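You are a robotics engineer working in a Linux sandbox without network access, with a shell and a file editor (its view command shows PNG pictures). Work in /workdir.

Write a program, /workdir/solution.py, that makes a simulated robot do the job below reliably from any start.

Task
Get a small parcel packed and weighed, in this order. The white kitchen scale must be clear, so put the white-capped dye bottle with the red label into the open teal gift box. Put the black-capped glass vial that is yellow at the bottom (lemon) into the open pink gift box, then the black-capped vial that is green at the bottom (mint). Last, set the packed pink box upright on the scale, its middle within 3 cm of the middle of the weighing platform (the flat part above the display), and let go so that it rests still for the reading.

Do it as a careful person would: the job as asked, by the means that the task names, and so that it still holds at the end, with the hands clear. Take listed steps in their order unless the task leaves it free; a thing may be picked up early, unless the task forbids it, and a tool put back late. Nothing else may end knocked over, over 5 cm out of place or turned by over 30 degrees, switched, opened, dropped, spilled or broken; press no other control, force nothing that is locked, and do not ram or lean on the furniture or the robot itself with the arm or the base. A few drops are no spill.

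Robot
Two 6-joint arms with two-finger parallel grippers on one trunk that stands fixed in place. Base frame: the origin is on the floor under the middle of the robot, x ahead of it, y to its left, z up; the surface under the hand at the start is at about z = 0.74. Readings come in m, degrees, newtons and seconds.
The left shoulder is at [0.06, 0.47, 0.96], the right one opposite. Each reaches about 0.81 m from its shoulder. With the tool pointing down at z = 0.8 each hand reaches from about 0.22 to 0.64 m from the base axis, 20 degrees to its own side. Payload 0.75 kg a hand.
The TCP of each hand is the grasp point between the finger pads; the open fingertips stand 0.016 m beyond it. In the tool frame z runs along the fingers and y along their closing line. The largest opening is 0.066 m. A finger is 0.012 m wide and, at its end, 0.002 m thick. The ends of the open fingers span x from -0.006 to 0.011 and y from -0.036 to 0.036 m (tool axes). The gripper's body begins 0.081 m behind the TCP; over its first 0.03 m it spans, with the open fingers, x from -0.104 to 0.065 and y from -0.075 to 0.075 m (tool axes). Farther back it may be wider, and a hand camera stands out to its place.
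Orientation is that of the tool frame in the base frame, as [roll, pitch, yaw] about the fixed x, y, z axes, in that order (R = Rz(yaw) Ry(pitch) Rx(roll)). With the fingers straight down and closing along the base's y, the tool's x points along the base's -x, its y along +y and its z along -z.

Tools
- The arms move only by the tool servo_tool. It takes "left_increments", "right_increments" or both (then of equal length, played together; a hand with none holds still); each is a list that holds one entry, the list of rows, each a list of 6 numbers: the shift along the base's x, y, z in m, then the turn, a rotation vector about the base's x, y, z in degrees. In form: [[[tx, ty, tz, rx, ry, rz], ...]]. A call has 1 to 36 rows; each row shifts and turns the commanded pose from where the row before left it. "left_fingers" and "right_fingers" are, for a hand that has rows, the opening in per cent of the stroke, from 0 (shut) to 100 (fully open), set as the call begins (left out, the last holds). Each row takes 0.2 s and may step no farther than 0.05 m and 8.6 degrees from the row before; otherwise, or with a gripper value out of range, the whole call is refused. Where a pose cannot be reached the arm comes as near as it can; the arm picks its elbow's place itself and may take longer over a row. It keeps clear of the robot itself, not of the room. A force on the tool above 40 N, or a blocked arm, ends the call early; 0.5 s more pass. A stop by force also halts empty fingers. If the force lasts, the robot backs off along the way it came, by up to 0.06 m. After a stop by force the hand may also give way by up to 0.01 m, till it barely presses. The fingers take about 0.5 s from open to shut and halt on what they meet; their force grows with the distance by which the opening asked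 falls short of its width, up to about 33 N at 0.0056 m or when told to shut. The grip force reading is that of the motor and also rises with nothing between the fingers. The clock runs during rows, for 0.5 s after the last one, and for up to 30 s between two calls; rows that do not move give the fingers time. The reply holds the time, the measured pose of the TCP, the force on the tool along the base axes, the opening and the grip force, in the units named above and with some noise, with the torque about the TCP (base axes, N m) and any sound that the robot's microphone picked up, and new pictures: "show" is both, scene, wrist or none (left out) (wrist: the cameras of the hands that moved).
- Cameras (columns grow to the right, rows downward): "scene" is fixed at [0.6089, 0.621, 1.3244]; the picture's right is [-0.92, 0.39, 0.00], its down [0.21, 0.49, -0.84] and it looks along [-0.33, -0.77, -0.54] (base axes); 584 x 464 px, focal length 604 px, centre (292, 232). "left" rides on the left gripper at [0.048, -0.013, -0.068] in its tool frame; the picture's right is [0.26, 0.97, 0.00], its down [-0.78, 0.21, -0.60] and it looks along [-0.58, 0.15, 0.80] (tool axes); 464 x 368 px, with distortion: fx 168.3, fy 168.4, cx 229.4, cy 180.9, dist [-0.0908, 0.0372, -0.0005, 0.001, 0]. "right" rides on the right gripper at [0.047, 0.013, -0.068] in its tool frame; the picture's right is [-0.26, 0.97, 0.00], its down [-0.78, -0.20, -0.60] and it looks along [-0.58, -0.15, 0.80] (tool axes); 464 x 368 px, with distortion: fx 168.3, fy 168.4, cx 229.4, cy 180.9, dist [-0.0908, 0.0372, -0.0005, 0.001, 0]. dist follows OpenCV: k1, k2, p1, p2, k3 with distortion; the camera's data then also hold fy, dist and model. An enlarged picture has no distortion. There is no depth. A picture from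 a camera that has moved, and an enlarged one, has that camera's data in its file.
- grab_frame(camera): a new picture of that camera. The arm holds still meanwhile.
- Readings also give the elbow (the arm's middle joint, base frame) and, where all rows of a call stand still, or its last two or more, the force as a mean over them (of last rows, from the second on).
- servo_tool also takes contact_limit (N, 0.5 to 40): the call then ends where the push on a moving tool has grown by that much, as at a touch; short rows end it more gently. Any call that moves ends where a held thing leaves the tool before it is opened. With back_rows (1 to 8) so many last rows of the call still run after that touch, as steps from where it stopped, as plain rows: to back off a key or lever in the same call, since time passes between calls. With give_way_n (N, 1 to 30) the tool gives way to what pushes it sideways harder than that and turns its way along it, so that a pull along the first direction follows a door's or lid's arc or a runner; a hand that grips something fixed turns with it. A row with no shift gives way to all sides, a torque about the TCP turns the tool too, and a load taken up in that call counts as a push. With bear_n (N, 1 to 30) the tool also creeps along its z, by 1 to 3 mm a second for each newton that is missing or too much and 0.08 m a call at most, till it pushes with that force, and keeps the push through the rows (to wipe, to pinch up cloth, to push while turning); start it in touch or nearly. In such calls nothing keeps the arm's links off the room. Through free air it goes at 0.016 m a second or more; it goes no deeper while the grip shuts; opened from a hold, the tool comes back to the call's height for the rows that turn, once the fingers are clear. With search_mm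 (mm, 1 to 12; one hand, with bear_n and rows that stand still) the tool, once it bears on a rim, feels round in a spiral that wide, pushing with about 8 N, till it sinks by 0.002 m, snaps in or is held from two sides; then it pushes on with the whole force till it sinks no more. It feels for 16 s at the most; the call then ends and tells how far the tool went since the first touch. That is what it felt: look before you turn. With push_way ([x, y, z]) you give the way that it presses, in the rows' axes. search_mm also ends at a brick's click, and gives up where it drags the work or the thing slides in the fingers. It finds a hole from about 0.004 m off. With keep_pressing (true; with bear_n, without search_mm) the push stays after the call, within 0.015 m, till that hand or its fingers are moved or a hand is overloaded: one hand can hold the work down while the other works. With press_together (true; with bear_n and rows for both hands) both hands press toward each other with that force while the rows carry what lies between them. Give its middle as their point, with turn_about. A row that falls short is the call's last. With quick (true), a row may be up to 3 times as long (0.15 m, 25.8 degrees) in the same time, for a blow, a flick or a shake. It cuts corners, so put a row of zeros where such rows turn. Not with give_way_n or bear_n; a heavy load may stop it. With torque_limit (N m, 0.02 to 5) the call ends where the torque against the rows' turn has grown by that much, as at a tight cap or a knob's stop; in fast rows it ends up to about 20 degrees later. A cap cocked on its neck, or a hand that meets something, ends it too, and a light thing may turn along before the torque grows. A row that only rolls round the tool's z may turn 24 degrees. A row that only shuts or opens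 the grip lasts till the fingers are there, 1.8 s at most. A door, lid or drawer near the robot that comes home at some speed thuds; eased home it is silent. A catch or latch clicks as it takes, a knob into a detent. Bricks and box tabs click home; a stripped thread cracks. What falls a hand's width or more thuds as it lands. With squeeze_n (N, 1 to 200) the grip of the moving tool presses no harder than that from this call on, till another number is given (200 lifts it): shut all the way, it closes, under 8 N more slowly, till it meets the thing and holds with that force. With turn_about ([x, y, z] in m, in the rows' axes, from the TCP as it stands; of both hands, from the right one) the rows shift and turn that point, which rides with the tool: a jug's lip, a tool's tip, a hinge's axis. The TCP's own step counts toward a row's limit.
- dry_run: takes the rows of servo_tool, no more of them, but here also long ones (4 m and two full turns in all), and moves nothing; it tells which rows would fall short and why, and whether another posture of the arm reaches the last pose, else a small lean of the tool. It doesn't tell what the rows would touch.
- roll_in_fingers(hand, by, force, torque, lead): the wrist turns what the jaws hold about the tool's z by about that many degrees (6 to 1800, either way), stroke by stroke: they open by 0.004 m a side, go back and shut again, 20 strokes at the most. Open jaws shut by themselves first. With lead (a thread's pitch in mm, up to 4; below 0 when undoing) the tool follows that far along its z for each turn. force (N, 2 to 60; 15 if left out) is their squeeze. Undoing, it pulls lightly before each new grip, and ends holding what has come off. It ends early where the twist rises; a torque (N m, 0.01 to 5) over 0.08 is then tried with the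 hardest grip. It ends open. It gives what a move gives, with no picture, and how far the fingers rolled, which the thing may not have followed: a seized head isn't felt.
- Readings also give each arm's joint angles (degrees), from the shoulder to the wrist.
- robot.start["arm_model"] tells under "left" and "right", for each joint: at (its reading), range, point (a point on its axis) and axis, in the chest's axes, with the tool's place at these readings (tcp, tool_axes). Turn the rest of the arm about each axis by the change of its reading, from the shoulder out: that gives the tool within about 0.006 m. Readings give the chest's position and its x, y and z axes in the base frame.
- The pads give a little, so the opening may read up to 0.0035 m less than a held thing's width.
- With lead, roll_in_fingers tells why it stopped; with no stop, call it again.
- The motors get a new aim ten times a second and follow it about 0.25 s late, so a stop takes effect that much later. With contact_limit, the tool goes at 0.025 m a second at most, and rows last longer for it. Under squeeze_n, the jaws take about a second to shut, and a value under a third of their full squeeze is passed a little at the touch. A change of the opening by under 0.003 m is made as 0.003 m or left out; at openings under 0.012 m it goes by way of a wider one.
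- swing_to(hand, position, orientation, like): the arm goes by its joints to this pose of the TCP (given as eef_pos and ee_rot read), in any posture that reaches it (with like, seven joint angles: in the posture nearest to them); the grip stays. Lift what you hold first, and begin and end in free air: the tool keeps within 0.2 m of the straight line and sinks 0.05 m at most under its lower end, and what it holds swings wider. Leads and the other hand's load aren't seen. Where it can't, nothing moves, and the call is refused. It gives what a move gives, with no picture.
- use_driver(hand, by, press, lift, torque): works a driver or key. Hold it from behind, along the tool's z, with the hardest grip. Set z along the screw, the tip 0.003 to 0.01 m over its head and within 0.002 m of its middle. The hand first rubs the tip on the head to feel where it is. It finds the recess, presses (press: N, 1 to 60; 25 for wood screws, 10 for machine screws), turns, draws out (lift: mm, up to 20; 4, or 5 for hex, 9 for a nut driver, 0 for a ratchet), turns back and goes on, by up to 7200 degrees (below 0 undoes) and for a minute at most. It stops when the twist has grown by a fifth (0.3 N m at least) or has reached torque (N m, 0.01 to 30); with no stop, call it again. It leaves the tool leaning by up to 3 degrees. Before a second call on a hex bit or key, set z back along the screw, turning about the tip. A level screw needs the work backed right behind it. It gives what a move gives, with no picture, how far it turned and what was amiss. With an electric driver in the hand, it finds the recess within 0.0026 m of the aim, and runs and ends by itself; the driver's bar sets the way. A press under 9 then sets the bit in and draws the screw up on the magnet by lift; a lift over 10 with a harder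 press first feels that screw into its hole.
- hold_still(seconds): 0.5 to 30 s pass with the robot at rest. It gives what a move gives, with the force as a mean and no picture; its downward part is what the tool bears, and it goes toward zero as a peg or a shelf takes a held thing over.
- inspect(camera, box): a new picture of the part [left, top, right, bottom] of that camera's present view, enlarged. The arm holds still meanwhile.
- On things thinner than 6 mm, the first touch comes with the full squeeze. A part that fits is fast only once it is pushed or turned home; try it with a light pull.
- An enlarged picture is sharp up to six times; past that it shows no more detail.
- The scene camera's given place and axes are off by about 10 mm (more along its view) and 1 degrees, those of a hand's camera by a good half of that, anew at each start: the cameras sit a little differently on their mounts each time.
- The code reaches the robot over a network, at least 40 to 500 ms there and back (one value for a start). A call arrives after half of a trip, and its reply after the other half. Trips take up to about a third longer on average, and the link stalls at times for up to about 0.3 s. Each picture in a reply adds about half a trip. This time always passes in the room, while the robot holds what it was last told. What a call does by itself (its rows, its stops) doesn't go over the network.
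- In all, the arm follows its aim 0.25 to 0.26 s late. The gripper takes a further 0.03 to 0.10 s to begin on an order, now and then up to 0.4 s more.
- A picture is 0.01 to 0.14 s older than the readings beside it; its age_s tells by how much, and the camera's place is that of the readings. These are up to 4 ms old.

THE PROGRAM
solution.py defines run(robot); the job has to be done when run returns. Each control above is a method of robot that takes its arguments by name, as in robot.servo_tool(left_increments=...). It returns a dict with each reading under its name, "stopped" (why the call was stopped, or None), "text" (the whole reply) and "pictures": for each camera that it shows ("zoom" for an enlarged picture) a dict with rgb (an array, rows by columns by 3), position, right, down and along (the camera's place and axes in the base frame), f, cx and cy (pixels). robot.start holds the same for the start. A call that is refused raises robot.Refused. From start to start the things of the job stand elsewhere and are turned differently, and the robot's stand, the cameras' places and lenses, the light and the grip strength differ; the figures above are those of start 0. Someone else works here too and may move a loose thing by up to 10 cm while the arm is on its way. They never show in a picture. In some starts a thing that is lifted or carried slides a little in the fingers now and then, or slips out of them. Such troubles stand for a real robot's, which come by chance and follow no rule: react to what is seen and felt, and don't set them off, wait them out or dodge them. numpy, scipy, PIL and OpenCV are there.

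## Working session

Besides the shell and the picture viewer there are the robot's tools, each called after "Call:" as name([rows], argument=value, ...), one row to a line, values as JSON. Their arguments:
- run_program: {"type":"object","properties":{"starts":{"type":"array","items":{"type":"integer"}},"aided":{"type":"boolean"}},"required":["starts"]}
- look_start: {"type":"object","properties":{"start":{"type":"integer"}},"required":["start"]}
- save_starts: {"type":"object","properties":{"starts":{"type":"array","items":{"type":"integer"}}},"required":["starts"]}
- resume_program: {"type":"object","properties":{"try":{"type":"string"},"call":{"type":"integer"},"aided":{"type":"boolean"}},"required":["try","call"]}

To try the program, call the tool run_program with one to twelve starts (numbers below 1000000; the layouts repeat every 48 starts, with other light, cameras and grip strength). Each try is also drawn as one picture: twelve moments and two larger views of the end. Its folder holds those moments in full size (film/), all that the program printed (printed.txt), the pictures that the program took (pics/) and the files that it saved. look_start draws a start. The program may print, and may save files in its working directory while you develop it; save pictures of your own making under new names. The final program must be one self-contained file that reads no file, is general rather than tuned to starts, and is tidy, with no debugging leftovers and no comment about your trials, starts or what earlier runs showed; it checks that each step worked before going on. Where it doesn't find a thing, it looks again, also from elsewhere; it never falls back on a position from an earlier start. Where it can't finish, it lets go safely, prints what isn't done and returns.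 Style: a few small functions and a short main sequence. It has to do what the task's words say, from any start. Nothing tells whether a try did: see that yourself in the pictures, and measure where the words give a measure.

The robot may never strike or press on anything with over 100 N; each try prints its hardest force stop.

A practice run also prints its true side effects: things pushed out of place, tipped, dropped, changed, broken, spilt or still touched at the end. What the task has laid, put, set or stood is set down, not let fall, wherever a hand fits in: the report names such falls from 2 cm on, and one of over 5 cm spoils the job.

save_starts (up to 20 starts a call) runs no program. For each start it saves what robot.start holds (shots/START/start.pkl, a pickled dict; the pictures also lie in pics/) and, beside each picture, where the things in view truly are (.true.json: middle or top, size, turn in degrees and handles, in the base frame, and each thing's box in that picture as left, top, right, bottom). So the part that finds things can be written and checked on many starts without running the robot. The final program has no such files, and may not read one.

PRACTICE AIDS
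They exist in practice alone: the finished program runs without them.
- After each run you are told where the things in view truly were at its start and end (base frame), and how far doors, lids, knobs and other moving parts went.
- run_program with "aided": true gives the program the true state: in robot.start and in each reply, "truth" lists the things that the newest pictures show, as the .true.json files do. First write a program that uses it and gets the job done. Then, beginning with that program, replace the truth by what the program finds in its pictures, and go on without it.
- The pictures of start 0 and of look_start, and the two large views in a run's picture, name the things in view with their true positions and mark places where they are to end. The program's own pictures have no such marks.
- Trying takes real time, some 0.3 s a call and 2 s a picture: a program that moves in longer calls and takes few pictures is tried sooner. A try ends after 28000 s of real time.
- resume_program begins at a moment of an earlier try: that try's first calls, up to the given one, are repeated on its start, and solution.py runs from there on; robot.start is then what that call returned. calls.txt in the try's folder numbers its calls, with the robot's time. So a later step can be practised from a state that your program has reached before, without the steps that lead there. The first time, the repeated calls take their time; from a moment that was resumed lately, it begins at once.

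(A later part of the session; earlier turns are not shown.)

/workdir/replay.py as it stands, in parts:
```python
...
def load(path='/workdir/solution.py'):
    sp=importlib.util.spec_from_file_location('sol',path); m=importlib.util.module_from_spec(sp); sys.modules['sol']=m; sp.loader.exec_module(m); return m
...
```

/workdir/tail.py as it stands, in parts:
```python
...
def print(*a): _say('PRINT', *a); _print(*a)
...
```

```bash
cd /workdir && sed -n 400,900p final.py; echo ------; cat tail.py; echo -----; cat build.sh; echo ----; cat replay.py; echo ----; cat stats.py; echo ----; cat t10.py; echo ---; cat mont.py
```

```text
    def grips(self):
        return [(self.grip_height * UP, heading) for heading in range(0, 360, 12)]


class Vial(Flask):
    radius, height, grip_height = 0.0105, 0.059, 0.0515
    width, opening = 0.018, 0.044
    sides = [(.0105, .002, .038, GLASS, 9), (.009, .047, .058, GLASS, 5)]
    arcs = [(.0105, .001, GLASS, 1, True), (.009, .0465, DARK, 1, False), (.0088, .059, GLASS, -1, True)]

    def __init__(self, name, yellow):
        super().__init__(name)
        self.yellow = yellow

    def shows(self, view, pose):
        """Whether the cap is dark and the label has this vial's colour; None if they can't be seen."""
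        label, shoulder, cap = (self.band(view, pose, *band) for band in
                                ((.0105, .003, .010), (.0105, .027, .034), (.009, .049, .056)))
        if label is not None and shoulder is not None and cap is not None:
            return cap[1] < 0.8 * shoulder[1] and (label[2] < 0.52 * label[1]) == self.yellow


class Bottle(Flask):
    radius, height, grip_height = 0.0155, 0.079, 0.065
    width, opening = 0.023, 0.052
    sides = [(.0155, .002, .034, ANY, 8), (.0145, .037, .047, DARK, 4), (.0115, .060, .077, ANY, 5)]
    arcs = [(.0155, .001, ANY, 1, True), (.0155, .036, DARK, 1, False), (.0115, .058, DARK, -1, False), (.0112, .079, ANY, -1, True)]

    def shows(self, view, pose):
        """Whether a white cap sits on a dark shoulder; None if they can't be seen."""
        shoulder, cap = self.band(view, pose, .0145, .039, .046), self.band(view, pose, .0115, .061, .072)
        if shoulder is not None and cap is not None:
            return cap[1] > 1.4 * shoulder[1] and cap[0] < 1.5 * cap[1]


# ---------------------------------------------------------------- cameras and hands

def finger_sections(gap, side):
    return np.array([[[x, side * (gap / 2 + y), z] for x in (x0, x1) for y in (0, thick)] for z, x0, x1, thick in FINGER])


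def hand_points(gap):
    """Points on those parts of the hand that may come near a thing, in the tool frame."""
    depths = np.arange(-0.068, 0.0161, 0.007)
    x0, x1, thick = (np.interp(depths, FINGER[::-1, 0], FINGER[::-1, i]) for i in (1, 2, 3))
    fingers = [grid([a, side * gap / 2, z], [b, side * (gap / 2 + t), z], 0.014)
               for z, a, b, t in zip(depths, x0, x1, thick) for side in (1, -1)]
    return np.vstack(fingers + [grid(low, high, 0.011) for low, high in HAND_BLOCKS])


class Camera:
    def __init__(self, robot, name):
        self.robot, self.name = robot, name
        self.offset = np.zeros(3)
        self.doubt = 2.5

    def correction(self):
        return Pose(self.offset, np.eye(3))

    def screens(self):
        return []

    def view(self):
        return View(self.robot.grab_frame(camera=self.name)["pictures"][self.name], self.correction())

    def close_up(self, view, point):
        """An enlarged picture of what the view shows round a point."""
        size = np.array(view.clear.shape[::-1])
        part = size * np.clip(0.14 * view.pixels_per_metre(point) / size[1], 0.17, 0.5)
        corner = np.clip(view.project(point) - part / 2, 0, size - part)
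        box = [int(v) for v in (*corner, *(corner + part))]
        return View(self.robot.inspect(camera=self.name, box=box)["pictures"]["zoom"], self.correction())


class Hand(Camera):
    def __init__(self, robot, name, side):
        super().__init__(robot, name)
        self.reading = robot.start
        self.shoulder = np.array([0.06, 0.47 * side, 0.96])
        self.rest = Pose(np.array([0.2, 0.4 * side, 1.0]), tool_axes(0, 0))
        self.lookouts = [Pose(np.array([x, y * side, z]), tool_axes(-heading * side, tilt)) for x, y, z, heading, tilt in
                         ((0.33, 0.16, 0.98, 30, 12), (0.28, 0.06, 0.98, 60, 15), (0.48, 0.24, 0.98, 70, 15))]
        self.lean, self.rise = np.zeros(3), 0.0
        self.load, self.hold = None, None
        self.measure_mount()

    def read_pose(self):
        R = Rotation.from_euler("xyz", self.reading[self.name + "_ee_rot"], degrees=True).as_matrix()
        return Pose(np.array(self.reading[self.name + "_eef_pos"]), R)

    def gap(self):
        return self.reading[self.name + "_finger_gap"]

    def pose(self):
        """The read pose, corrected by the lean and the rise that the arm shows in its own plane."""
        read = self.read_pose()
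        lean = turn(UP, bearing(read.p - self.shoulder)) @ self.lean
        return Pose(read.p + self.rise * UP, turn(lean, 1) @ read.R)

    def correction(self):
        return self.pose() * Pose(self.offset, np.eye(3)) * self.read_pose().inverse()

    def screens(self):
        tool = self.pose()
        sections = [finger_sections(self.gap(), side) for side in (1, -1)]
        parts = [tool.out(np.linspace(a, b, 4).reshape(-1, 3)) for s in sections for a, b in zip(s, s[1:])]
        if isinstance(self.load, Flask):
            parts.append(self.load.pose.out(self.load.surface() * [1.2, 1.2, self.load.height / 0.04]))
        return parts

    def measure_mount(self):
        """Finds where the camera sits on the hand from how the open fingers show in its picture."""
        view, tool = View(self.reading["pictures"][self.name], self.correction()), self.pose()
        corners = np.array([[15.6, 17.6, -20], [8, 3, 16], [8, 0, 16], [-1.3, 0, 16], [-17.8, 4.4, -30]]) / 1000 + [0, STROKE / 2, 0]
        pairs, mirror = ((0, 1, 16), (2, 3, 6), (3, 4, 16)), [1, -1, 1]
        edges = np.vstack([line(corners[a], corners[b], DARK, n) for a, b, n in pairs]
                          + [line(corners[b] * mirror, corners[a] * mirror, DARK, n) for a, b, n in pairs])
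        _, rough = best_place(view, edges, tool.out(grid([-0.015] * 3, [0.015] * 3, 0.0015)), tool.R, 0.001)
        fit = refine(view, lambda eye: edges, rough, np.array([.003, .003, .003, .3, .3, .3]), 0.002)
        self.offset = -tool.into(fit.pose.p) if fit.match > 0.5 else np.zeros(3)

    def measure_lean(self, fits):
        """Finds the arm's lean and rise from things that stand upright on the table."""
        tool, rows, misses = self.pose(), [], []
        for fit in fits:
            (x, y, _), axis = fit.pose.p - tool.p, fit.pose.R[:, 2]
            doubt = np.hypot([*np.radians(fit.spread[3:5]), fit.spread[2]], [0.01, 0.01, 0.002])
            rows.append(np.array([[1, 0, 0], [0, 1, 0], [y, -x, 1]]) / doubt[:, None])
            misses.append(np.array([axis[1], -axis[0], TABLE - fit.pose.p[2]]) / doubt)
        about_x, about_y, rise = np.linalg.lstsq(np.vstack(rows), np.hstack(misses), rcond=None)[0]
        self.lean = self.lean + np.degrees([about_x, about_y, 0]) @ turn(UP, bearing(tool.p - self.shoulder))
        self.rise += rise
        self.doubt = 1

    def posture(self, p, R):
        """How far the arm is stretched (m), its wrist bent and its hand turned out of the arm's plane (degrees)."""
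        wrist = p - HAND_LENGTH * R[:, 2] - self.shoulder
        stretch = length(wrist)
        pitch = np.arcsin(wrist[..., 2] / stretch) - np.arccos(np.minimum(stretch / ARM_LENGTH, 1))
        bend = np.degrees(np.arcsin(np.sin(pitch) * (unit(level(wrist)) @ R[:, 2]) - np.cos(pitch) * R[2, 2]))
        return stretch, bend, abs((bearing(R[:, 1]) - 90 - bearing(wrist) + 180) % 360 - 180)

    def within_reach(self, goal):
        """The goal, leaned outward as far as the arm needs to get there."""
        hinge = unit(np.cross(goal.p - self.shoulder, UP))
        limit = np.interp(goal.p[2], [0.86, 0.9], [FULL_STRETCH, EASY_STRETCH])
        leaned = [turn(hinge, lean) @ goal.R for lean in range(45)]
        return Pose(goal.p, next((R for R in leaned if self.posture(goal.p, R)[0] < limit), leaned[-1]))

    def step(self, shift=np.zeros(3), rotation=np.zeros(3), gap=None, pace=0.03):
        n = int(np.clip(np.ceil(max(length(shift) / pace, length(rotation) / 7)), 1, 33))
        orders = {self.name + "_increments": [[(np.r_[shift, rotation] / n).tolist()] * n + [[0.0] * 6] * (1 if gap is None else 3)]}
        if gap is not None:
            orders[self.name + "_fingers"] = 100 * gap / STROKE
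        self.reading = self.robot.servo_tool(**orders)
        if self.load:
            self.load.pose = self.pose() * self.hold
        if self.reading["stopped"]:
            raise Setback(f"the {self.name} hand was stopped: {self.reading['stopped']}")

    def go(self, goal, near=0.006, pace=0.03):
        """Moves to a pose, making up for the arm's lag."""
        goal = self.within_reach(goal)
        for _ in range(8):
            now = self.pose()
            shift, rotation = goal.p - now.p, twist(now.R, goal.R)
            if length(shift) < near and length(rotation) < 3:
                return
            self.step(shift, rotation, pace=pace)
        if length(goal.p - self.pose().p) > near + 0.01:
            raise Setback(f"the {self.name} hand doesn't get to its place")

    def lift(self, height):
        """Moves straight up till the hand is at least that high."""
        start = self.pose()
        goal = self.within_reach(start.shifted((height + 0.008 - start.p[2]) * UP))
        for _ in range(6):
            now = self.pose()
            if now.p[2] > height - 0.004:
                return
            self.step((goal.p - now.p)[2] * UP, twist(now.R, goal.R), pace=0.015)

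    def travel(self, goal, height=TRAVEL_HEIGHT):
        self.lift(height)
        now = self.pose()
        if length(twist(now.R, goal.R)) > 100:
            middle = (now.p + goal.p) / 2
            self.go(Pose(middle, tool_axes(bearing(middle - self.shoulder), 10)), near=0.02)
        self.go(goal, near=0.01)

    def touch_down(self, goal):
        """Lowers the load in short steps till something bears it."""
        self.go(goal.shifted(0.018 * UP), near=0.003, pace=0.015)
        for _ in range(14):
            before = self.pose().p[2]
            self.step(-0.003 * UP)
            if before - self.pose().p[2] < 0.001:
                return
        raise Setback(f"nothing bears the {self.load.name}")

    def grip(self, thing):
        self.step(gap=0)
        self.step()
        self.load, self.hold = thing, self.pose().inverse() * thing.pose
        if not self.still_holds():
            raise Setback(f"the grip missed the {thing.name}")

    def still_holds(self):
        return self.load is not None and -0.006 < self.gap() - self.load.width < 0.01

    def release(self):
        self.load = None
        self.step(gap=min(self.gap() + 0.018, STROKE))


# ---------------------------------------------------------------- the work place

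def backed_off(pose):
    """A pose at travel height from which the hand's camera sees where the fingers will be."""
    return pose.shifted(pose.R[:, 2] * (TRAVEL_HEIGHT - pose.p[2]) / min(pose.R[2, 2], -0.8))


def pinch(value, fine, limit):
    """A cost that starts where a value stops being fine, and is 1 at its limit."""
    return np.maximum((value - fine) / (limit - fine), 0) ** 4


class Bench:
    """What is known of the things on the table, and the means to look again."""

    def __init__(self, robot):
        self.scene = Camera(robot, "scene")
        self.hands = [Hand(robot, "left", 1), Hand(robot, "right", -1)]
        self.active = None
        self.scale, self.pink, self.teal = Scale("scale"), Box("pink box", PINK), Box("teal box", TEAL)
        self.bottle, self.lemon, self.mint = Bottle("dye bottle"), Vial("lemon vial", True), Vial("mint vial", False)
        self.large, self.small = [self.scale, self.pink, self.teal], [self.bottle, self.lemon, self.mint]

    def others(self, *but):
        return [t for t in self.large + self.small if t.pose and t not in but]

    def ground(self, points, thing):
        """The points, moved up or down onto whatever would bear the thing there."""
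        z = np.full(len(points), TABLE)
        if thing is not self.scale and self.scale.pose:
            z[self.scale.inset(points) > 0] = TABLE + self.scale.height
        for box in (self.pink, self.teal):
            if isinstance(thing, Flask) and box.pose:
                z[box.inset(points) > 0] = box.pose.p[2] + box.floor
        return np.c_[points[:, :2], z]

    def send(self, hand, pose):
        """Moves a hand to a pose above the table, with the other one out of its way."""
        if self.active and self.active is not hand:
            self.active.travel(self.active.rest)
        self.active = hand
        hand.travel(pose)

    def mask(self, camera, view, thing, point=None):
        """Hides the fingers, and what the boxes hide of the thing; a small one must be at a known point for that."""
        view.uncover()
        screens = camera.screens()
        for box in (self.pink, self.teal):
            if box.pose and box is not thing and point is not None:
                screens += [box.pose.out(box.surface())] if thing in self.large else box.screens(view.eye, point)
        for screen in screens:
            view.cover(screen)

    def search(self, view, thing, centre, radius, stances):
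        """Scores and rough poses of the thing within a square round centre, best first."""
        tile = min(0.06, radius)
        step = max(1.25 * thing.margin, 1.5 / view.pixels_per_metre(centre))
        offsets, found = grid([-tile, -tile, 0], [tile, tile, 0], step), []
        for middle in centre + grid([tile - radius, tile - radius, 0], [radius - tile, radius - tile, 0], 2 * tile):
            places = self.ground(middle + offsets, thing)
            if tile == radius or view.clear[view.index(view.project(places))].any():
                found.append(max((best_place(view, thing.outline(s.into(view.eye - places.mean(0))), places + s.p, s.R, thing.margin)
                                  for s in stances), key=lambda f: f[0]))
        return sorted(found, key=lambda f: -f[0])

    def fit_near(self, camera, view, thing, pose):
        """The best fit of the thing's outline close to a pose."""
        middle = thing.middle(pose)
        if thing not in self.large and view.pixels_per_metre(middle) < 1000 and view.colour([middle]) is not None:
            view = camera.close_up(view, middle)
        self.mask(camera, view, thing, middle)
        stances = [thing.stance(turn(UP, angle) @ pose.R) for angle in (0, -6, 6)]
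        _, rough = self.search(view, thing, middle, 0.025, stances)[0]
        rough = refine(view, thing.outline, rough, thing.slack * camera.doubt, 1.5 * thing.margin).pose
        fit = refine(view, thing.outline, rough, thing.slack * camera.doubt / 2, 0.5 * thing.margin)
        fit.marks = thing.shows(view, fit.pose)
        return fit

    def discover(self, camera, view, thing, centre, radius):
        """Fits round centre in which the thing's own marks show, the likeliest first."""
        self.mask(camera, view, thing)
        for score, rough in self.search(view, thing, centre, radius, thing.stances)[:4]:
            for angle in thing.look_alikes if score > 0.2 else ():
                fit = self.fit_near(camera, view, thing, Pose(rough.p, turn(UP, angle) @ rough.R))
< truncated lines 300-372 >
...tand] + [thing.distance(points) for thing in obstacles], (0, -1))

    def strain(self, hand, p, R, points, obstacles):
        """The cost of having the tool at each of the places p: about 1 where reach or room run out."""
        stretch, bend, roll = hand.posture(p, R)
        cost = pinch(stretch, 0.5, FULL_STRETCH) + pinch(bend, 45, 15) + pinch(roll, 0, 95)
        if cost.min() < 2:
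            points = points @ R.T
            points = points[points[:, 2] + p[..., 2].min() < TABLE + 0.14]
            cost = cost + pinch(self.room(p[..., None, :] + points, obstacles), 0.03, 0.004)
        return cost

    def plan_place(self, hand, axes, hold, thing, target):
        """The cost and the pose of the best place for a tool that has taken the thing with these axes."""
        spots, costs = target.spots()
        points = np.vstack([hand_points(thing.width + 0.018), hold.out(thing.surface())])
        obstacles = [t for t in self.others(thing, self.scale) if not (thing in self.large and thing.bears(t))]
        best = (np.inf, None)
        for angle in range(-150, 151, 10):
            R = turn(UP, angle) @ axes
            p = spots - R @ hold.p
            cost = costs + self.strain(hand, p, R, points, obstacles) + pinch(abs(angle), 0, 200)
            if target is self.scale:
                cost += 0.2 * np.sin(np.radians(2 * bearing(target.pose.R.T @ R @ hold.R[:, 0]))) ** 2
            if cost.min() < best[0]:
                best = (cost.min(), Pose(p[cost.argmin()], R))
        return best

    def plan(self, thing, target, hands):
        """The hand, the point on the thing and the tool's orientation with which to take it to the target."""
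        points, plans = hand_points(thing.opening), []
        obstacles = self.others() if thing in self.large else self.others(thing)
        for hand in hands:
            for tilt in range(0, 49, 4):
                grips = []
                for point, heading in thing.grips():
                    R = tool_axes(heading, tilt)
                    tool = Pose(thing.pose.out(point) - R @ PAD, R)
                    cost = self.strain(hand, tool.p, R, points, obstacles) + 0.002 * abs(tilt - 8)
                    if thing not in self.large and cost < 2:
                        sight = np.linspace(tool.out(LENS) + 0.03 * UP, thing.pose.p + 0.01 * UP, 30)
                        cost += 0.5 * (self.room(sight, obstacles) < 0.005)
                    grips.append((cost, point, tool))
                for cost, point, tool in sorted(grips, key=lambda g: g[0])[:4 if thing in self.large else 1]:
                    if cost < 2:
                        cost += self.plan_place(hand, tool.R, tool.inverse() * thing.pose, thing, target)[0]
                        plans.append((cost, hand, point, tool.R))
        cost, *plan = min(plans, key=lambda p: p[0], default=(np.inf,))
        if cost > 3:
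            raise Setback(f"no way to bring the {thing.name} to the {target.name} is in sight")
        return plan


# ---------------------------------------------------------------- the steps

def take(bench, thing, target):
    """Closes in on a thing by eye, and grips it. Returns the hand."""
    def grasp():
        return Pose(thing.pose.out(point) - R @ PAD, R)

    hand, point, R = bench.plan(thing, target, bench.hands)
    bench.send(hand, backed_off(grasp()))
    hand.step(gap=thing.opening)
    bench.watch(hand, thing)
    hand, point, R = bench.plan(thing, target, [hand])
    hand.travel(grasp().shifted((TRAVEL_HEIGHT - grasp().p[2]) * UP))
    for height, near in ((0.065, 0.006), (0.03, 0.002)):
        aim = grasp()
        hand.go(aim.shifted(height * UP), near)
        bench.watch(hand, thing)
        if length(grasp().p - aim.p) > 0.015:
            raise Setback(f"the {thing.name} has moved")
    hand.go(grasp(), near=0.002, pace=0.015)
    hand.grip(thing)
    return hand


def put(bench, hand, target):
    """Carries what the hand holds to the target, and sets it down there."""
    thing, taken = hand.load, hand.pose()
    height = taken.p[2] + 0.045 if thing in bench.large else TRAVEL_HEIGHT
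    _, goal = bench.plan_place(hand, taken.R, hand.hold, thing, target)
    if thing not in bench.large:
        hand.travel(backed_off(goal))
        bench.watch(hand, target)
        _, goal = bench.plan_place(hand, taken.R, hand.hold, thing, target)
    hand.travel(goal.shifted((height - goal.p[2]) * UP), height)
    hand.touch_down(goal)
    hand.release()
    hand.travel(backed_off(goal))


def bring(bench, thing, target):
    """Gets a thing into or onto its target, and sees that it's there."""
    for _ in range(TRIES):
        try:
            put(bench, take(bench, thing, target), target)
        except Setback as setback:
            print(f"Trying again: {setback}")
            if bench.active.load:
                raise Impasse(str(setback))
            bench.active.lift(TRAVEL_HEIGHT)
        bench.find(target, thing)
        if target.bears(thing):
            return
    raise Impasse(f"the {thing.name} doesn't get to the {target.name}")


def run(robot):
    bench = Bench(robot)
    steps = [(bench.bottle, bench.teal), (bench.lemon, bench.pink), (bench.mint, bench.pink), (bench.pink, bench.scale)]
    try:
        bench.survey()
        while steps:
            bring(bench, *steps[0])
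            steps.pop(0)
        print("The parcel is packed and stands on the scale.")
    except (Impasse, Setback, robot.Refused) as trouble:
        print(f"Stopped, as {trouble}. Not done:", "; ".join(f"{a.name} to {b.name}" for a, b in steps))
    bench.active.travel(bench.active.rest)
------


# ======================= dev harness =======================
import pickle as _pk, sys as _sys, traceback as _tb, time as _time
_run = run
_LOG, _OUT, _TR = [], [], {}
def _say(*a):
    _OUT.append(f'[{len(_LOG)}] ' + ' '.join(str(x) for x in a))
def _note(r):
    T = r.get('truth')
    if T:
        for t in T:
            n = {'kitchen scale': 'scale', 'red dye bottle': 'dye bottle', 'lemon scent vial': 'lemon vial', 'mint scent vial': 'mint vial'}.get(t['name'])
            if t['name'] == 'gift box':
                c = np.array(t['centre'])
                n = min((k for k in ('pink box', 'teal box') if k in _TR), key=lambda k: length(c - _TR[k]['centre']), default=None) if 'pink box' in _TR and 'teal box' in _TR else ('pink box' if c[1] < .06 else 'teal box')
            if n:
                if n in _TR and length(np.array(t['centre']) - _TR[n]['centre']) > .002 and not any(h.load and h.load.name == n for h in _H): _say('TRUTH moved', n, _TR[n]['centre'], '->', t['centre'], t.get('foot_top_z'))
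                _TR[n] = t
_H, _W = [], {}
class _Proxy:
    def __init__(s, robot): s._r = robot; s.start = robot.start; s.Refused = robot.Refused; _LOG.append(('start', {}, robot.start)); _note(robot.start)
    def __getattr__(s, k):
        def f(**kw):
            w = _time.time(); r = getattr(s._r, k)(**kw); _W[k] = _W.get(k, 0) + _time.time() - w; _LOG.append((k, kw, r)); _note(r)
            if k == 'servo_tool':
                h = 'left' if 'left_increments' in kw else 'right'; d = np.sum(kw[h + '_increments'][0], 0)
                _say('  mv', h[0], (d[:3] * 1000).round(1), f'{length(d[3:]):.0f}d', kw.get(h + '_fingers', ''), '->', (np.array(r[h + '_eef_pos']) * 1000).round(1), 'F', np.round(r[h + '_ft_force']), 'gap', r[h + '_finger_gap'], f"t{r['t']:.0f}", r['stopped'] or '')
            return r
        return f
def _wrap(owner, name, after):
    f = owner[name] if isinstance(owner, dict) else getattr(owner, name)
    def g(*a, **k):
        t0 = _time.process_time(); r = f(*a, **k); after(r, _time.process_time() - t0, *a, **k); return r
    if isinstance(owner, dict): owner[name] = g
    else: setattr(owner, name, g)
def _fit(r, dt, b, cam, view, thing, *a, **k):
    t = _TR.get(thing.name); e = ''
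    if t: e = ((thing.middle(r.pose) - t['centre']) * 1000).round(0)
    _say(' fit', cam.name, thing.name, f'm{r.match:.2f} s{r.seen:.2f}', r.marks, r.pose.p.round(3), 'err', e, 'tilt', np.degrees(r.pose.R[:2, 2]).round(1), f'yaw{bearing(r.pose.R[:, 0]):.0f}')
_wrap(Bench, 'fit_near', _fit)
_wrap(Bench, 'search', lambda r, dt, b, v, thing, c, rad, *a: rad > .03 and _say(' search', thing.name, rad, [round(float(x[0]), 2) for x in r[:4]], f'{dt:.1f}s'))
_wrap(Bench, 'spot', lambda r, dt, b, cam, v, thing, *a: _say('SPOT', cam.name, thing.name, r and f'm{r.match:.2f} s{r.seen:.2f} {r.pose.p.round(3)} ' + (str(((thing.middle(r.pose) - _TR[thing.name]['centre']) * 1000).round(0)) if thing.name in _TR else '')))
_wrap(Bench, 'plan', lambda r, dt, b, thing, *a: _say('PLAN', thing.name, r[0].name, f'head{bearing(r[2][:, 1]) - 90:.0f} tilt{np.degrees(np.arccos(-r[2][2, 2])):.0f} {dt:.1f}s'))
_wrap(Bench, 'plan_place', lambda r, dt, b, hand, axes, hold, thing, *a: hand.load and _say('PLACE', thing.name, f'{r[0]:.2f}', r[1] and r[1].p.round(3), r[1] and f'head{bearing(r[1].R[:, 1]) - 90:.0f}'))
_wrap(Hand, 'measure_lean', lambda r, dt, h, *a: _say('LEAN', h.name, h.lean.round(1), round(h.rise * 1000, 1), 'mount', (h.offset * 1000).round(1)))
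_wrap(Hand, '__init__', lambda r, dt, h, *a: _H.append(h))
_wrap(Hand, 'grip', lambda r, dt, h, t: _say('GRIP', t.name, h.gap(), (h.pose().into(t.pose.out(getattr(t, 'grip_height', 0) * UP)) * 1000).round(1)))
_wrap(Hand, 'touch_down', lambda r, dt, h, g: _say('TOUCH', h.load.name, ((h.pose().p - g.p) * 1000).round(1)))
_print = print
def print(*a): _say('PRINT', *a); _print(*a)
def run(robot):
    try: _run(_Proxy(robot))
    except BaseException as e: _say(_tb.format_exc()); _print(_tb.format_exc()[-600:])
    finally:
        _say('WALL', _W, _time.process_time())
        if type(robot).__name__ != 'Replay':
            open('dev.txt', 'w').write('\n'.join(_OUT) + '\n'); _pk.dump(_LOG, open('log.pkl', 'wb'))
-----
#!/bin/sh
cd /workdir && cat final.py tail.py > solution.py && python3 -m py_compile solution.py && echo built
----
import sys, pickle, importlib.util, numpy as np
class Diverged(BaseException): pass
class Replay:
    class Refused(Exception): pass
    def __init__(s, L, stop=10**9): s.L=L; s.i=1; s.start=L[0][2]; s.stop=stop
    def __getattr__(s,k):
        def f(**kw):
            if s.i>=min(len(s.L),s.stop) or s.L[s.i][0]!=k: raise Diverged(f'{s.i} {k}')
            s.i+=1; return s.L[s.i-1][2]
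        return f
def load(path='/workdir/solution.py'):
    sp=importlib.util.spec_from_file_location('sol',path); m=importlib.util.module_from_spec(sp); sys.modules['sol']=m; sp.loader.exec_module(m); return m
def log(run): return pickle.load(open(f'/workdir/runs/{run}/log.pkl','rb'))
----
from ov import *
import json
def truth(s):
    th={}
    for c in ['scene','left','right']:
        for t in json.load(open(f'shots/{s}/pics/000_{c}.true.json'))['things']:
            th[(t['name'],tuple(t.get('centre',t.get('top'))))]=t
    return list(th.values())
def named(T):
    b=sorted([t for t in T if t['name']=='gift box'],key=lambda t:t['centre'][0])
    d={t['name']:t for t in T}
    return dict(pink=b[0],teal=b[-1],scale=d.get('kitchen scale'),bottle=d.get('red dye bottle'),lemon=d.get('lemon scent vial'),mint=d.get('mint scent vial'))
if __name__=='__main__':
  S={k:[] for k in['pink','teal','scale','table','inside']}
  for s in range(48):
    c=pickle.load(open(f'shots/{s}/start.pkl','rb'))['pictures']['scene']; N=named(truth(s)); im=cv2.blur(c['rgb'],(3,3)).astype(float)
    def add(k,P):
        uv=np.round(proj(c,P)).astype(int); ok=(uv>=0).all(1)&(uv[:,0]<584)&(uv[:,1]<464)
        if ok.sum()>0: S[k].append(np.median(im[uv[ok,1],uv[ok,0]],0))
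    for k in('pink','teal'):
        t=N[k]; C=np.array(t['centre'])
        for i in range(4):
            a=np.radians(t['yaw']+90*i); n=np.array([np.cos(a),np.sin(a),0]); u=np.array([-n[1],n[0],0])
            d=c['position']-C-n*.065
            if n@d/np.linalg.norm(d)>0.35: add(k,[C+n*.065+u*j+[0,0,z] for j in(-.035,-.025,.025,.035) for z in(-.01,0,.01)])
        add('inside',[C+[x,y,.048] for x in(-.03,0,.03) for y in(-.03,0,.03)])
    C=np.array(N['scale']['centre']); add('scale',[C+[x,y,.009] for x in(-.04,0,.06) for y in(-.05,.05)])
    C=np.array(N['lemon']['centre'])
    for o in([.04,-.06],[.03,-.1],[.06,-.03]): add('table',[C+[o[0],o[1],-.028]])
  for k,v in S.items():
    v=np.array(v)+6; a=np.log(v[:,0]/v[:,1]); b=np.log(v[:,2]/v[:,1]); L=v.max(1)
    q=[0,5,25,50,75,95,100]
    print(k,len(v),'a',np.percentile(a,q).round(2),'b',np.percentile(b,q).round(2),'L',np.percentile(L,q).round(0))
  # scatter
  M=np.full((600,900,3),255,np.uint8)
  for k,col in zip(S,[(255,0,255),(0,150,150),(0,0,0),(255,0,0),(128,128,128)]):
    for v in np.array(S[k])+6: cv2.circle(M,(int(400+200*np.log(v[0]/v[1])),int(300-500*np.log(v[2]/v[1]))),2,col,-1)
  cv2.imwrite('v/w.png',M[...,::-1])
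----
from replay import *; from mont import mont; import cv2
from stats import truth,named
S=load('/workdir/final.py')
for t in truth(0):
    if any(k in t['name'] for k in('vial','bottle','lid')): print({k:v for k,v in t.items() if k not in('box',)})
class R0:
    def __init__(s,st): s.start=st
def show(view,th,pose,k=3,half=.06):
    e=th.outline(pose.into(view.eye)); c=view.project(th.middle(pose)); h=int(half*view.pixels_per_metre(th.middle(pose))); k=210/h
    M=np.array([[k,0,210-k*c[0]],[0,k,210-k*c[1]]]); im=cv2.warpAffine((255*(view.picture['rgb']/255)**.6).astype(np.uint8),M,(420,420),flags=cv2.INTER_CUBIC)
    uv,n=view.across(e,pose)
    for u in uv: cv2.circle(im,tuple(np.round(M@[*u,1]).astype(int)),1,(0,255,0),-1)
    return im
ims=[]
for run in('005_start1','005_start9','005_start27'):
  L=pickle.load(open(f'runs/{run}/log.pkl','rb')); b=S.Bench(R0(L[0][1])); N=named(truth(int(run.split('start')[1]))); k=0
  for i,(t,r) in enumerate(L):
    if t=='zoom':
        h,q=L[i-1]; hand=b.hands[h=='right']; hand.reading=q; name=['bottle','lemon','mint'][k//2]; k+=1; th=getattr(b,name)
        P=S.Pose(np.r_[N[name]['centre'][:2],N[name]['foot_top_z'][0]],np.eye(3)); b.scale.pose=S.Pose(np.r_[N['scale']['centre'][:2],.74],np.eye(3))
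        v=S.View(r['pictures']['zoom'],hand.correction()); f=b.fit_near(hand,v,th,P)
        if k in(2,4): ims.append(show(v,th,f.pose,half=.045))
mont(ims,3,'v/w.png')
---
import pickle,numpy as np,cv2,sys
def mont(ims,cols,path):
    h=max(i.shape[0] for i in ims); w=max(i.shape[1] for i in ims)
    rows=(len(ims)+cols-1)//cols
    M=np.zeros((rows*h,cols*w,3),np.uint8)
    for k,i in enumerate(ims):
        M[k//cols*h:k//cols*h+i.shape[0],k%cols*w:k%cols*w+i.shape[1]]=i
    cv2.imwrite(path,M[...,::-1])
if __name__=='__main__':
    for g in range(4):
        ims=[]
        for s in range(g*12,g*12+12):
            d=pickle.load(open(f'shots/{s}/start.pkl','rb'))
            im=d['pictures']['scene']['rgb'].copy()
            cv2.putText(im,str(s),(5,25),0,0.9,(255,255,0),2)
            ims.append(im)
        mont(ims,3,f'v/scene{g}.png')
```

```bash
cd /workdir && sed -n 695,775p final.py; ls runs; cat shots/0/pics/000_scene.true.json | python3 -c "
import json,sys
for t in json.load(sys.stdin)['things']: print({k:v for k,v in t.items() if k!='box'})"
```

```text
        self.mask(camera, view, thing)
        for score, rough in self.search(view, thing, centre, radius, thing.stances)[:4]:
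            for angle in thing.look_alikes if score > 0.2 else ():
                fit = self.fit_near(camera, view, thing, Pose(rough.p, turn(UP, angle) @ rough.R))
                if fit.marks and fit.match > 0.5:
                    yield fit

    def spot(self, camera, view, thing, centre=WORK_MIDDLE, radius=WORK_RADIUS):
        """Looks for a thing where it was last seen, then round centre. Notes its pose and returns the fit, if any."""
        best = thing.pose and self.fit_near(camera, view, thing, thing.pose)
        if best and (best.match < 0.45 or best.seen < 0.25 or best.marks is not None and not best.marks):
            best = None
        if not best or best.match < 0.7 and thing in self.large:
            for fit in self.discover(camera, view, thing, centre, radius):
                if not best or fit.worth > 1.1 * best.worth:
                    best = fit
                if best.match > 0.75 or thing not in self.large:
                    break
        if best:
            thing.pose = best.pose
        return best

    def watch(self, hand, thing):
        """Brings the large things and this one up to date from the hand's camera."""
        view = hand.view()
        for other in self.large:
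            if other not in (thing, hand.load):
                self.spot(hand, view, other, other.pose.p, 0.12)
        if not self.spot(hand, view, thing, thing.pose.p, 0.12):
            raise Setback(f"the {thing.name} isn't where it was")

    def cameras(self):
        """Cameras to look with, one after another: first as they stand, then from the lookouts."""
        yield self.active
        yield self.scene
        for i in range(len(self.active.lookouts)):
            for hand in sorted(self.hands, key=lambda h: h is not self.active):
                self.send(hand, hand.lookouts[i])
                yield hand

    def find(self, *things):
        for camera in self.cameras():
            view = camera.view()
            things = [thing for thing in things if not self.spot(camera, view, thing)]
            if not things:
                return
        raise Impasse(f"the {things[0].name} can't be found")

    def survey(self):
        """Finds the things, and by the large ones the errors of both arms and of the scene camera."""
        for hand in self.hands:
            hand.travel(hand.rest)
        view = self.scene.view()
        sighted = {thing: thing.pose.p for thing in self.large + self.small if self.spot(self.scene, view, thing)}
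        for hand in self.hands[::-1]:
            for lookout in hand.lookouts:
                self.send(hand, lookout)
                view = hand.view()
                fits = [fit for thing in self.large if (fit := self.spot(hand, view, thing))]
                if fits:
                    hand.measure_lean(fits)
                    break
            view = View(view.picture, hand.correction())
            for thing in self.large:
                self.spot(hand, view, thing)
        if sighted.keys() & self.large:
            self.scene.offset = np.median([thing.pose.p - sighted[thing] for thing in sighted.keys() & self.large], 0)
        for thing in sighted.keys() & self.small:
            thing.pose = thing.pose.shifted(self.scene.offset)
        missing = [thing for thing in self.large + self.small if not thing.pose]
        if missing:
            self.find(*missing)

    def room(self, points, obstacles):
        """The least distance from each set of points to the obstacles and to the robot's stand."""
        stand = np.hypot(np.maximum(points[..., 0] - STAND_FRONT, 0), np.maximum(points[..., 2] - STAND_TOP, 0))
        return np.min([stand] + [thing.distance(points) for thing in obstacles], (0, -1))

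    def strain(self, hand, p, R, points, obstacles):
        """The cost of having the tool at each of the places p: about 1 where reach or room run out."""
        stretch, bend, roll = hand.posture(p, R)
004_start2
004_start4
005_start1
005_start27
005_start9
006_start14
007_start0
008_start0
009_start0
009_start1
009_start6
{'name': 'red dye bottle', 'centre': [0.358, 0.15, 0.792], 'size': [0.031, 0.031, 0.068], 'yaw': -90.0, 'tilt': 0, 'foot_top_z': [0.758, 0.826]}
{'name': 'gift box', 'centre': [0.58, 0.144, 0.788], 'size': [0.131, 0.131, 0.097], 'yaw': -103.0, 'tilt': 0, 'foot_top_z': [0.74, 0.837]}
{'name': 'lemon scent vial', 'centre': [0.48, 0.02, 0.768], 'size': [0.021, 0.021, 0.056], 'yaw': -90.0, 'tilt': 0, 'foot_top_z': [0.74, 0.795]}
{'name': 'gift box', 'centre': [0.34, -0.099, 0.788], 'size': [0.131, 0.131, 0.097], 'yaw': 73.0, 'tilt': 0, 'foot_top_z': [0.74, 0.837]}
{'name': 'mint scent vial', 'centre': [0.42, -0.23, 0.768], 'size': [0.021, 0.021, 0.056], 'yaw': -90.0, 'tilt': 0, 'foot_top_z': [0.74, 0.795]}
{'name': 'kitchen scale pan', 'top': [0.358, 0.15, 0.758], 'size': [0.146, 0.14], 'yaw': -90.0}
{'name': 'vial cap', 'centre': [0.42, -0.23, 0.793], 'size': [0.018, 0.018, 0.012], 'yaw': -90.0, 'tilt': 0, 'foot_top_z': [0.786, 0.799]}
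{'name': 'red dye lid', 'centre': [0.358, 0.15, 0.833], 'handles': [[0.345, 0.15, 0.834]], 'moves': 'turns', 'axis': [0.0, 1.0, 0.0], 'pivot': [0.37, 0.15, 0.83], 'now': -0.0, 'shut_open': [0.0, 165.0]}
{'name': 'bottle cap', 'centre': [0.358, 0.15, 0.823], 'size': [0.023, 0.023, 0.014], 'yaw': -90.0, 'tilt': 0, 'foot_top_z': [0.816, 0.83]}
{'name': 'vial cap', 'centre': [0.48, 0.02, 0.793], 'size': [0.018, 0.018, 0.012], 'yaw': -90.0, 'tilt': 0, 'foot_top_z': [0.786, 0.799]}
{'name': 'kitchen scale tare button', 'centre': [0.254, 0.095, 0.759], 'handles': [[0.254, 0.095, 0.761]], 'moves': 'slides', 'axis': [0.0, 0.0, -1.0], 'now': -0.0, 'shut_open': [0.0, 0.002]}
{'name': 'kitchen scale', 'centre': [0.34, 0.15, 0.749], 'size': [0.17, 0.22, 0.018], 'yaw': -90.0, 'tilt': 0, 'foot_top_z': [0.74, 0.758]}
{'name': 'spare cup', 'centre': [0.53, -0.26, 0.763], 'size': [0.069, 0.069, 0.047], 'yaw': -90.0, 'tilt': 0, 'foot_top_z': [0.74, 0.787]}
{'name': 'stir stick', 'centre': [0.59, -0.14, 0.741], 'size': [0.11, 0.002, 0.002], 'yaw': 70.0, 'tilt': 0, 'foot_top_z': [0.74, 0.742]}
{'name': 'spare cup', 'centre': [0.515, -0.36, 0.763], 'size': [0.069, 0.069, 0.047], 'yaw': -90.0, 'tilt': 0, 'foot_top_z': [0.74, 0.787]}
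```

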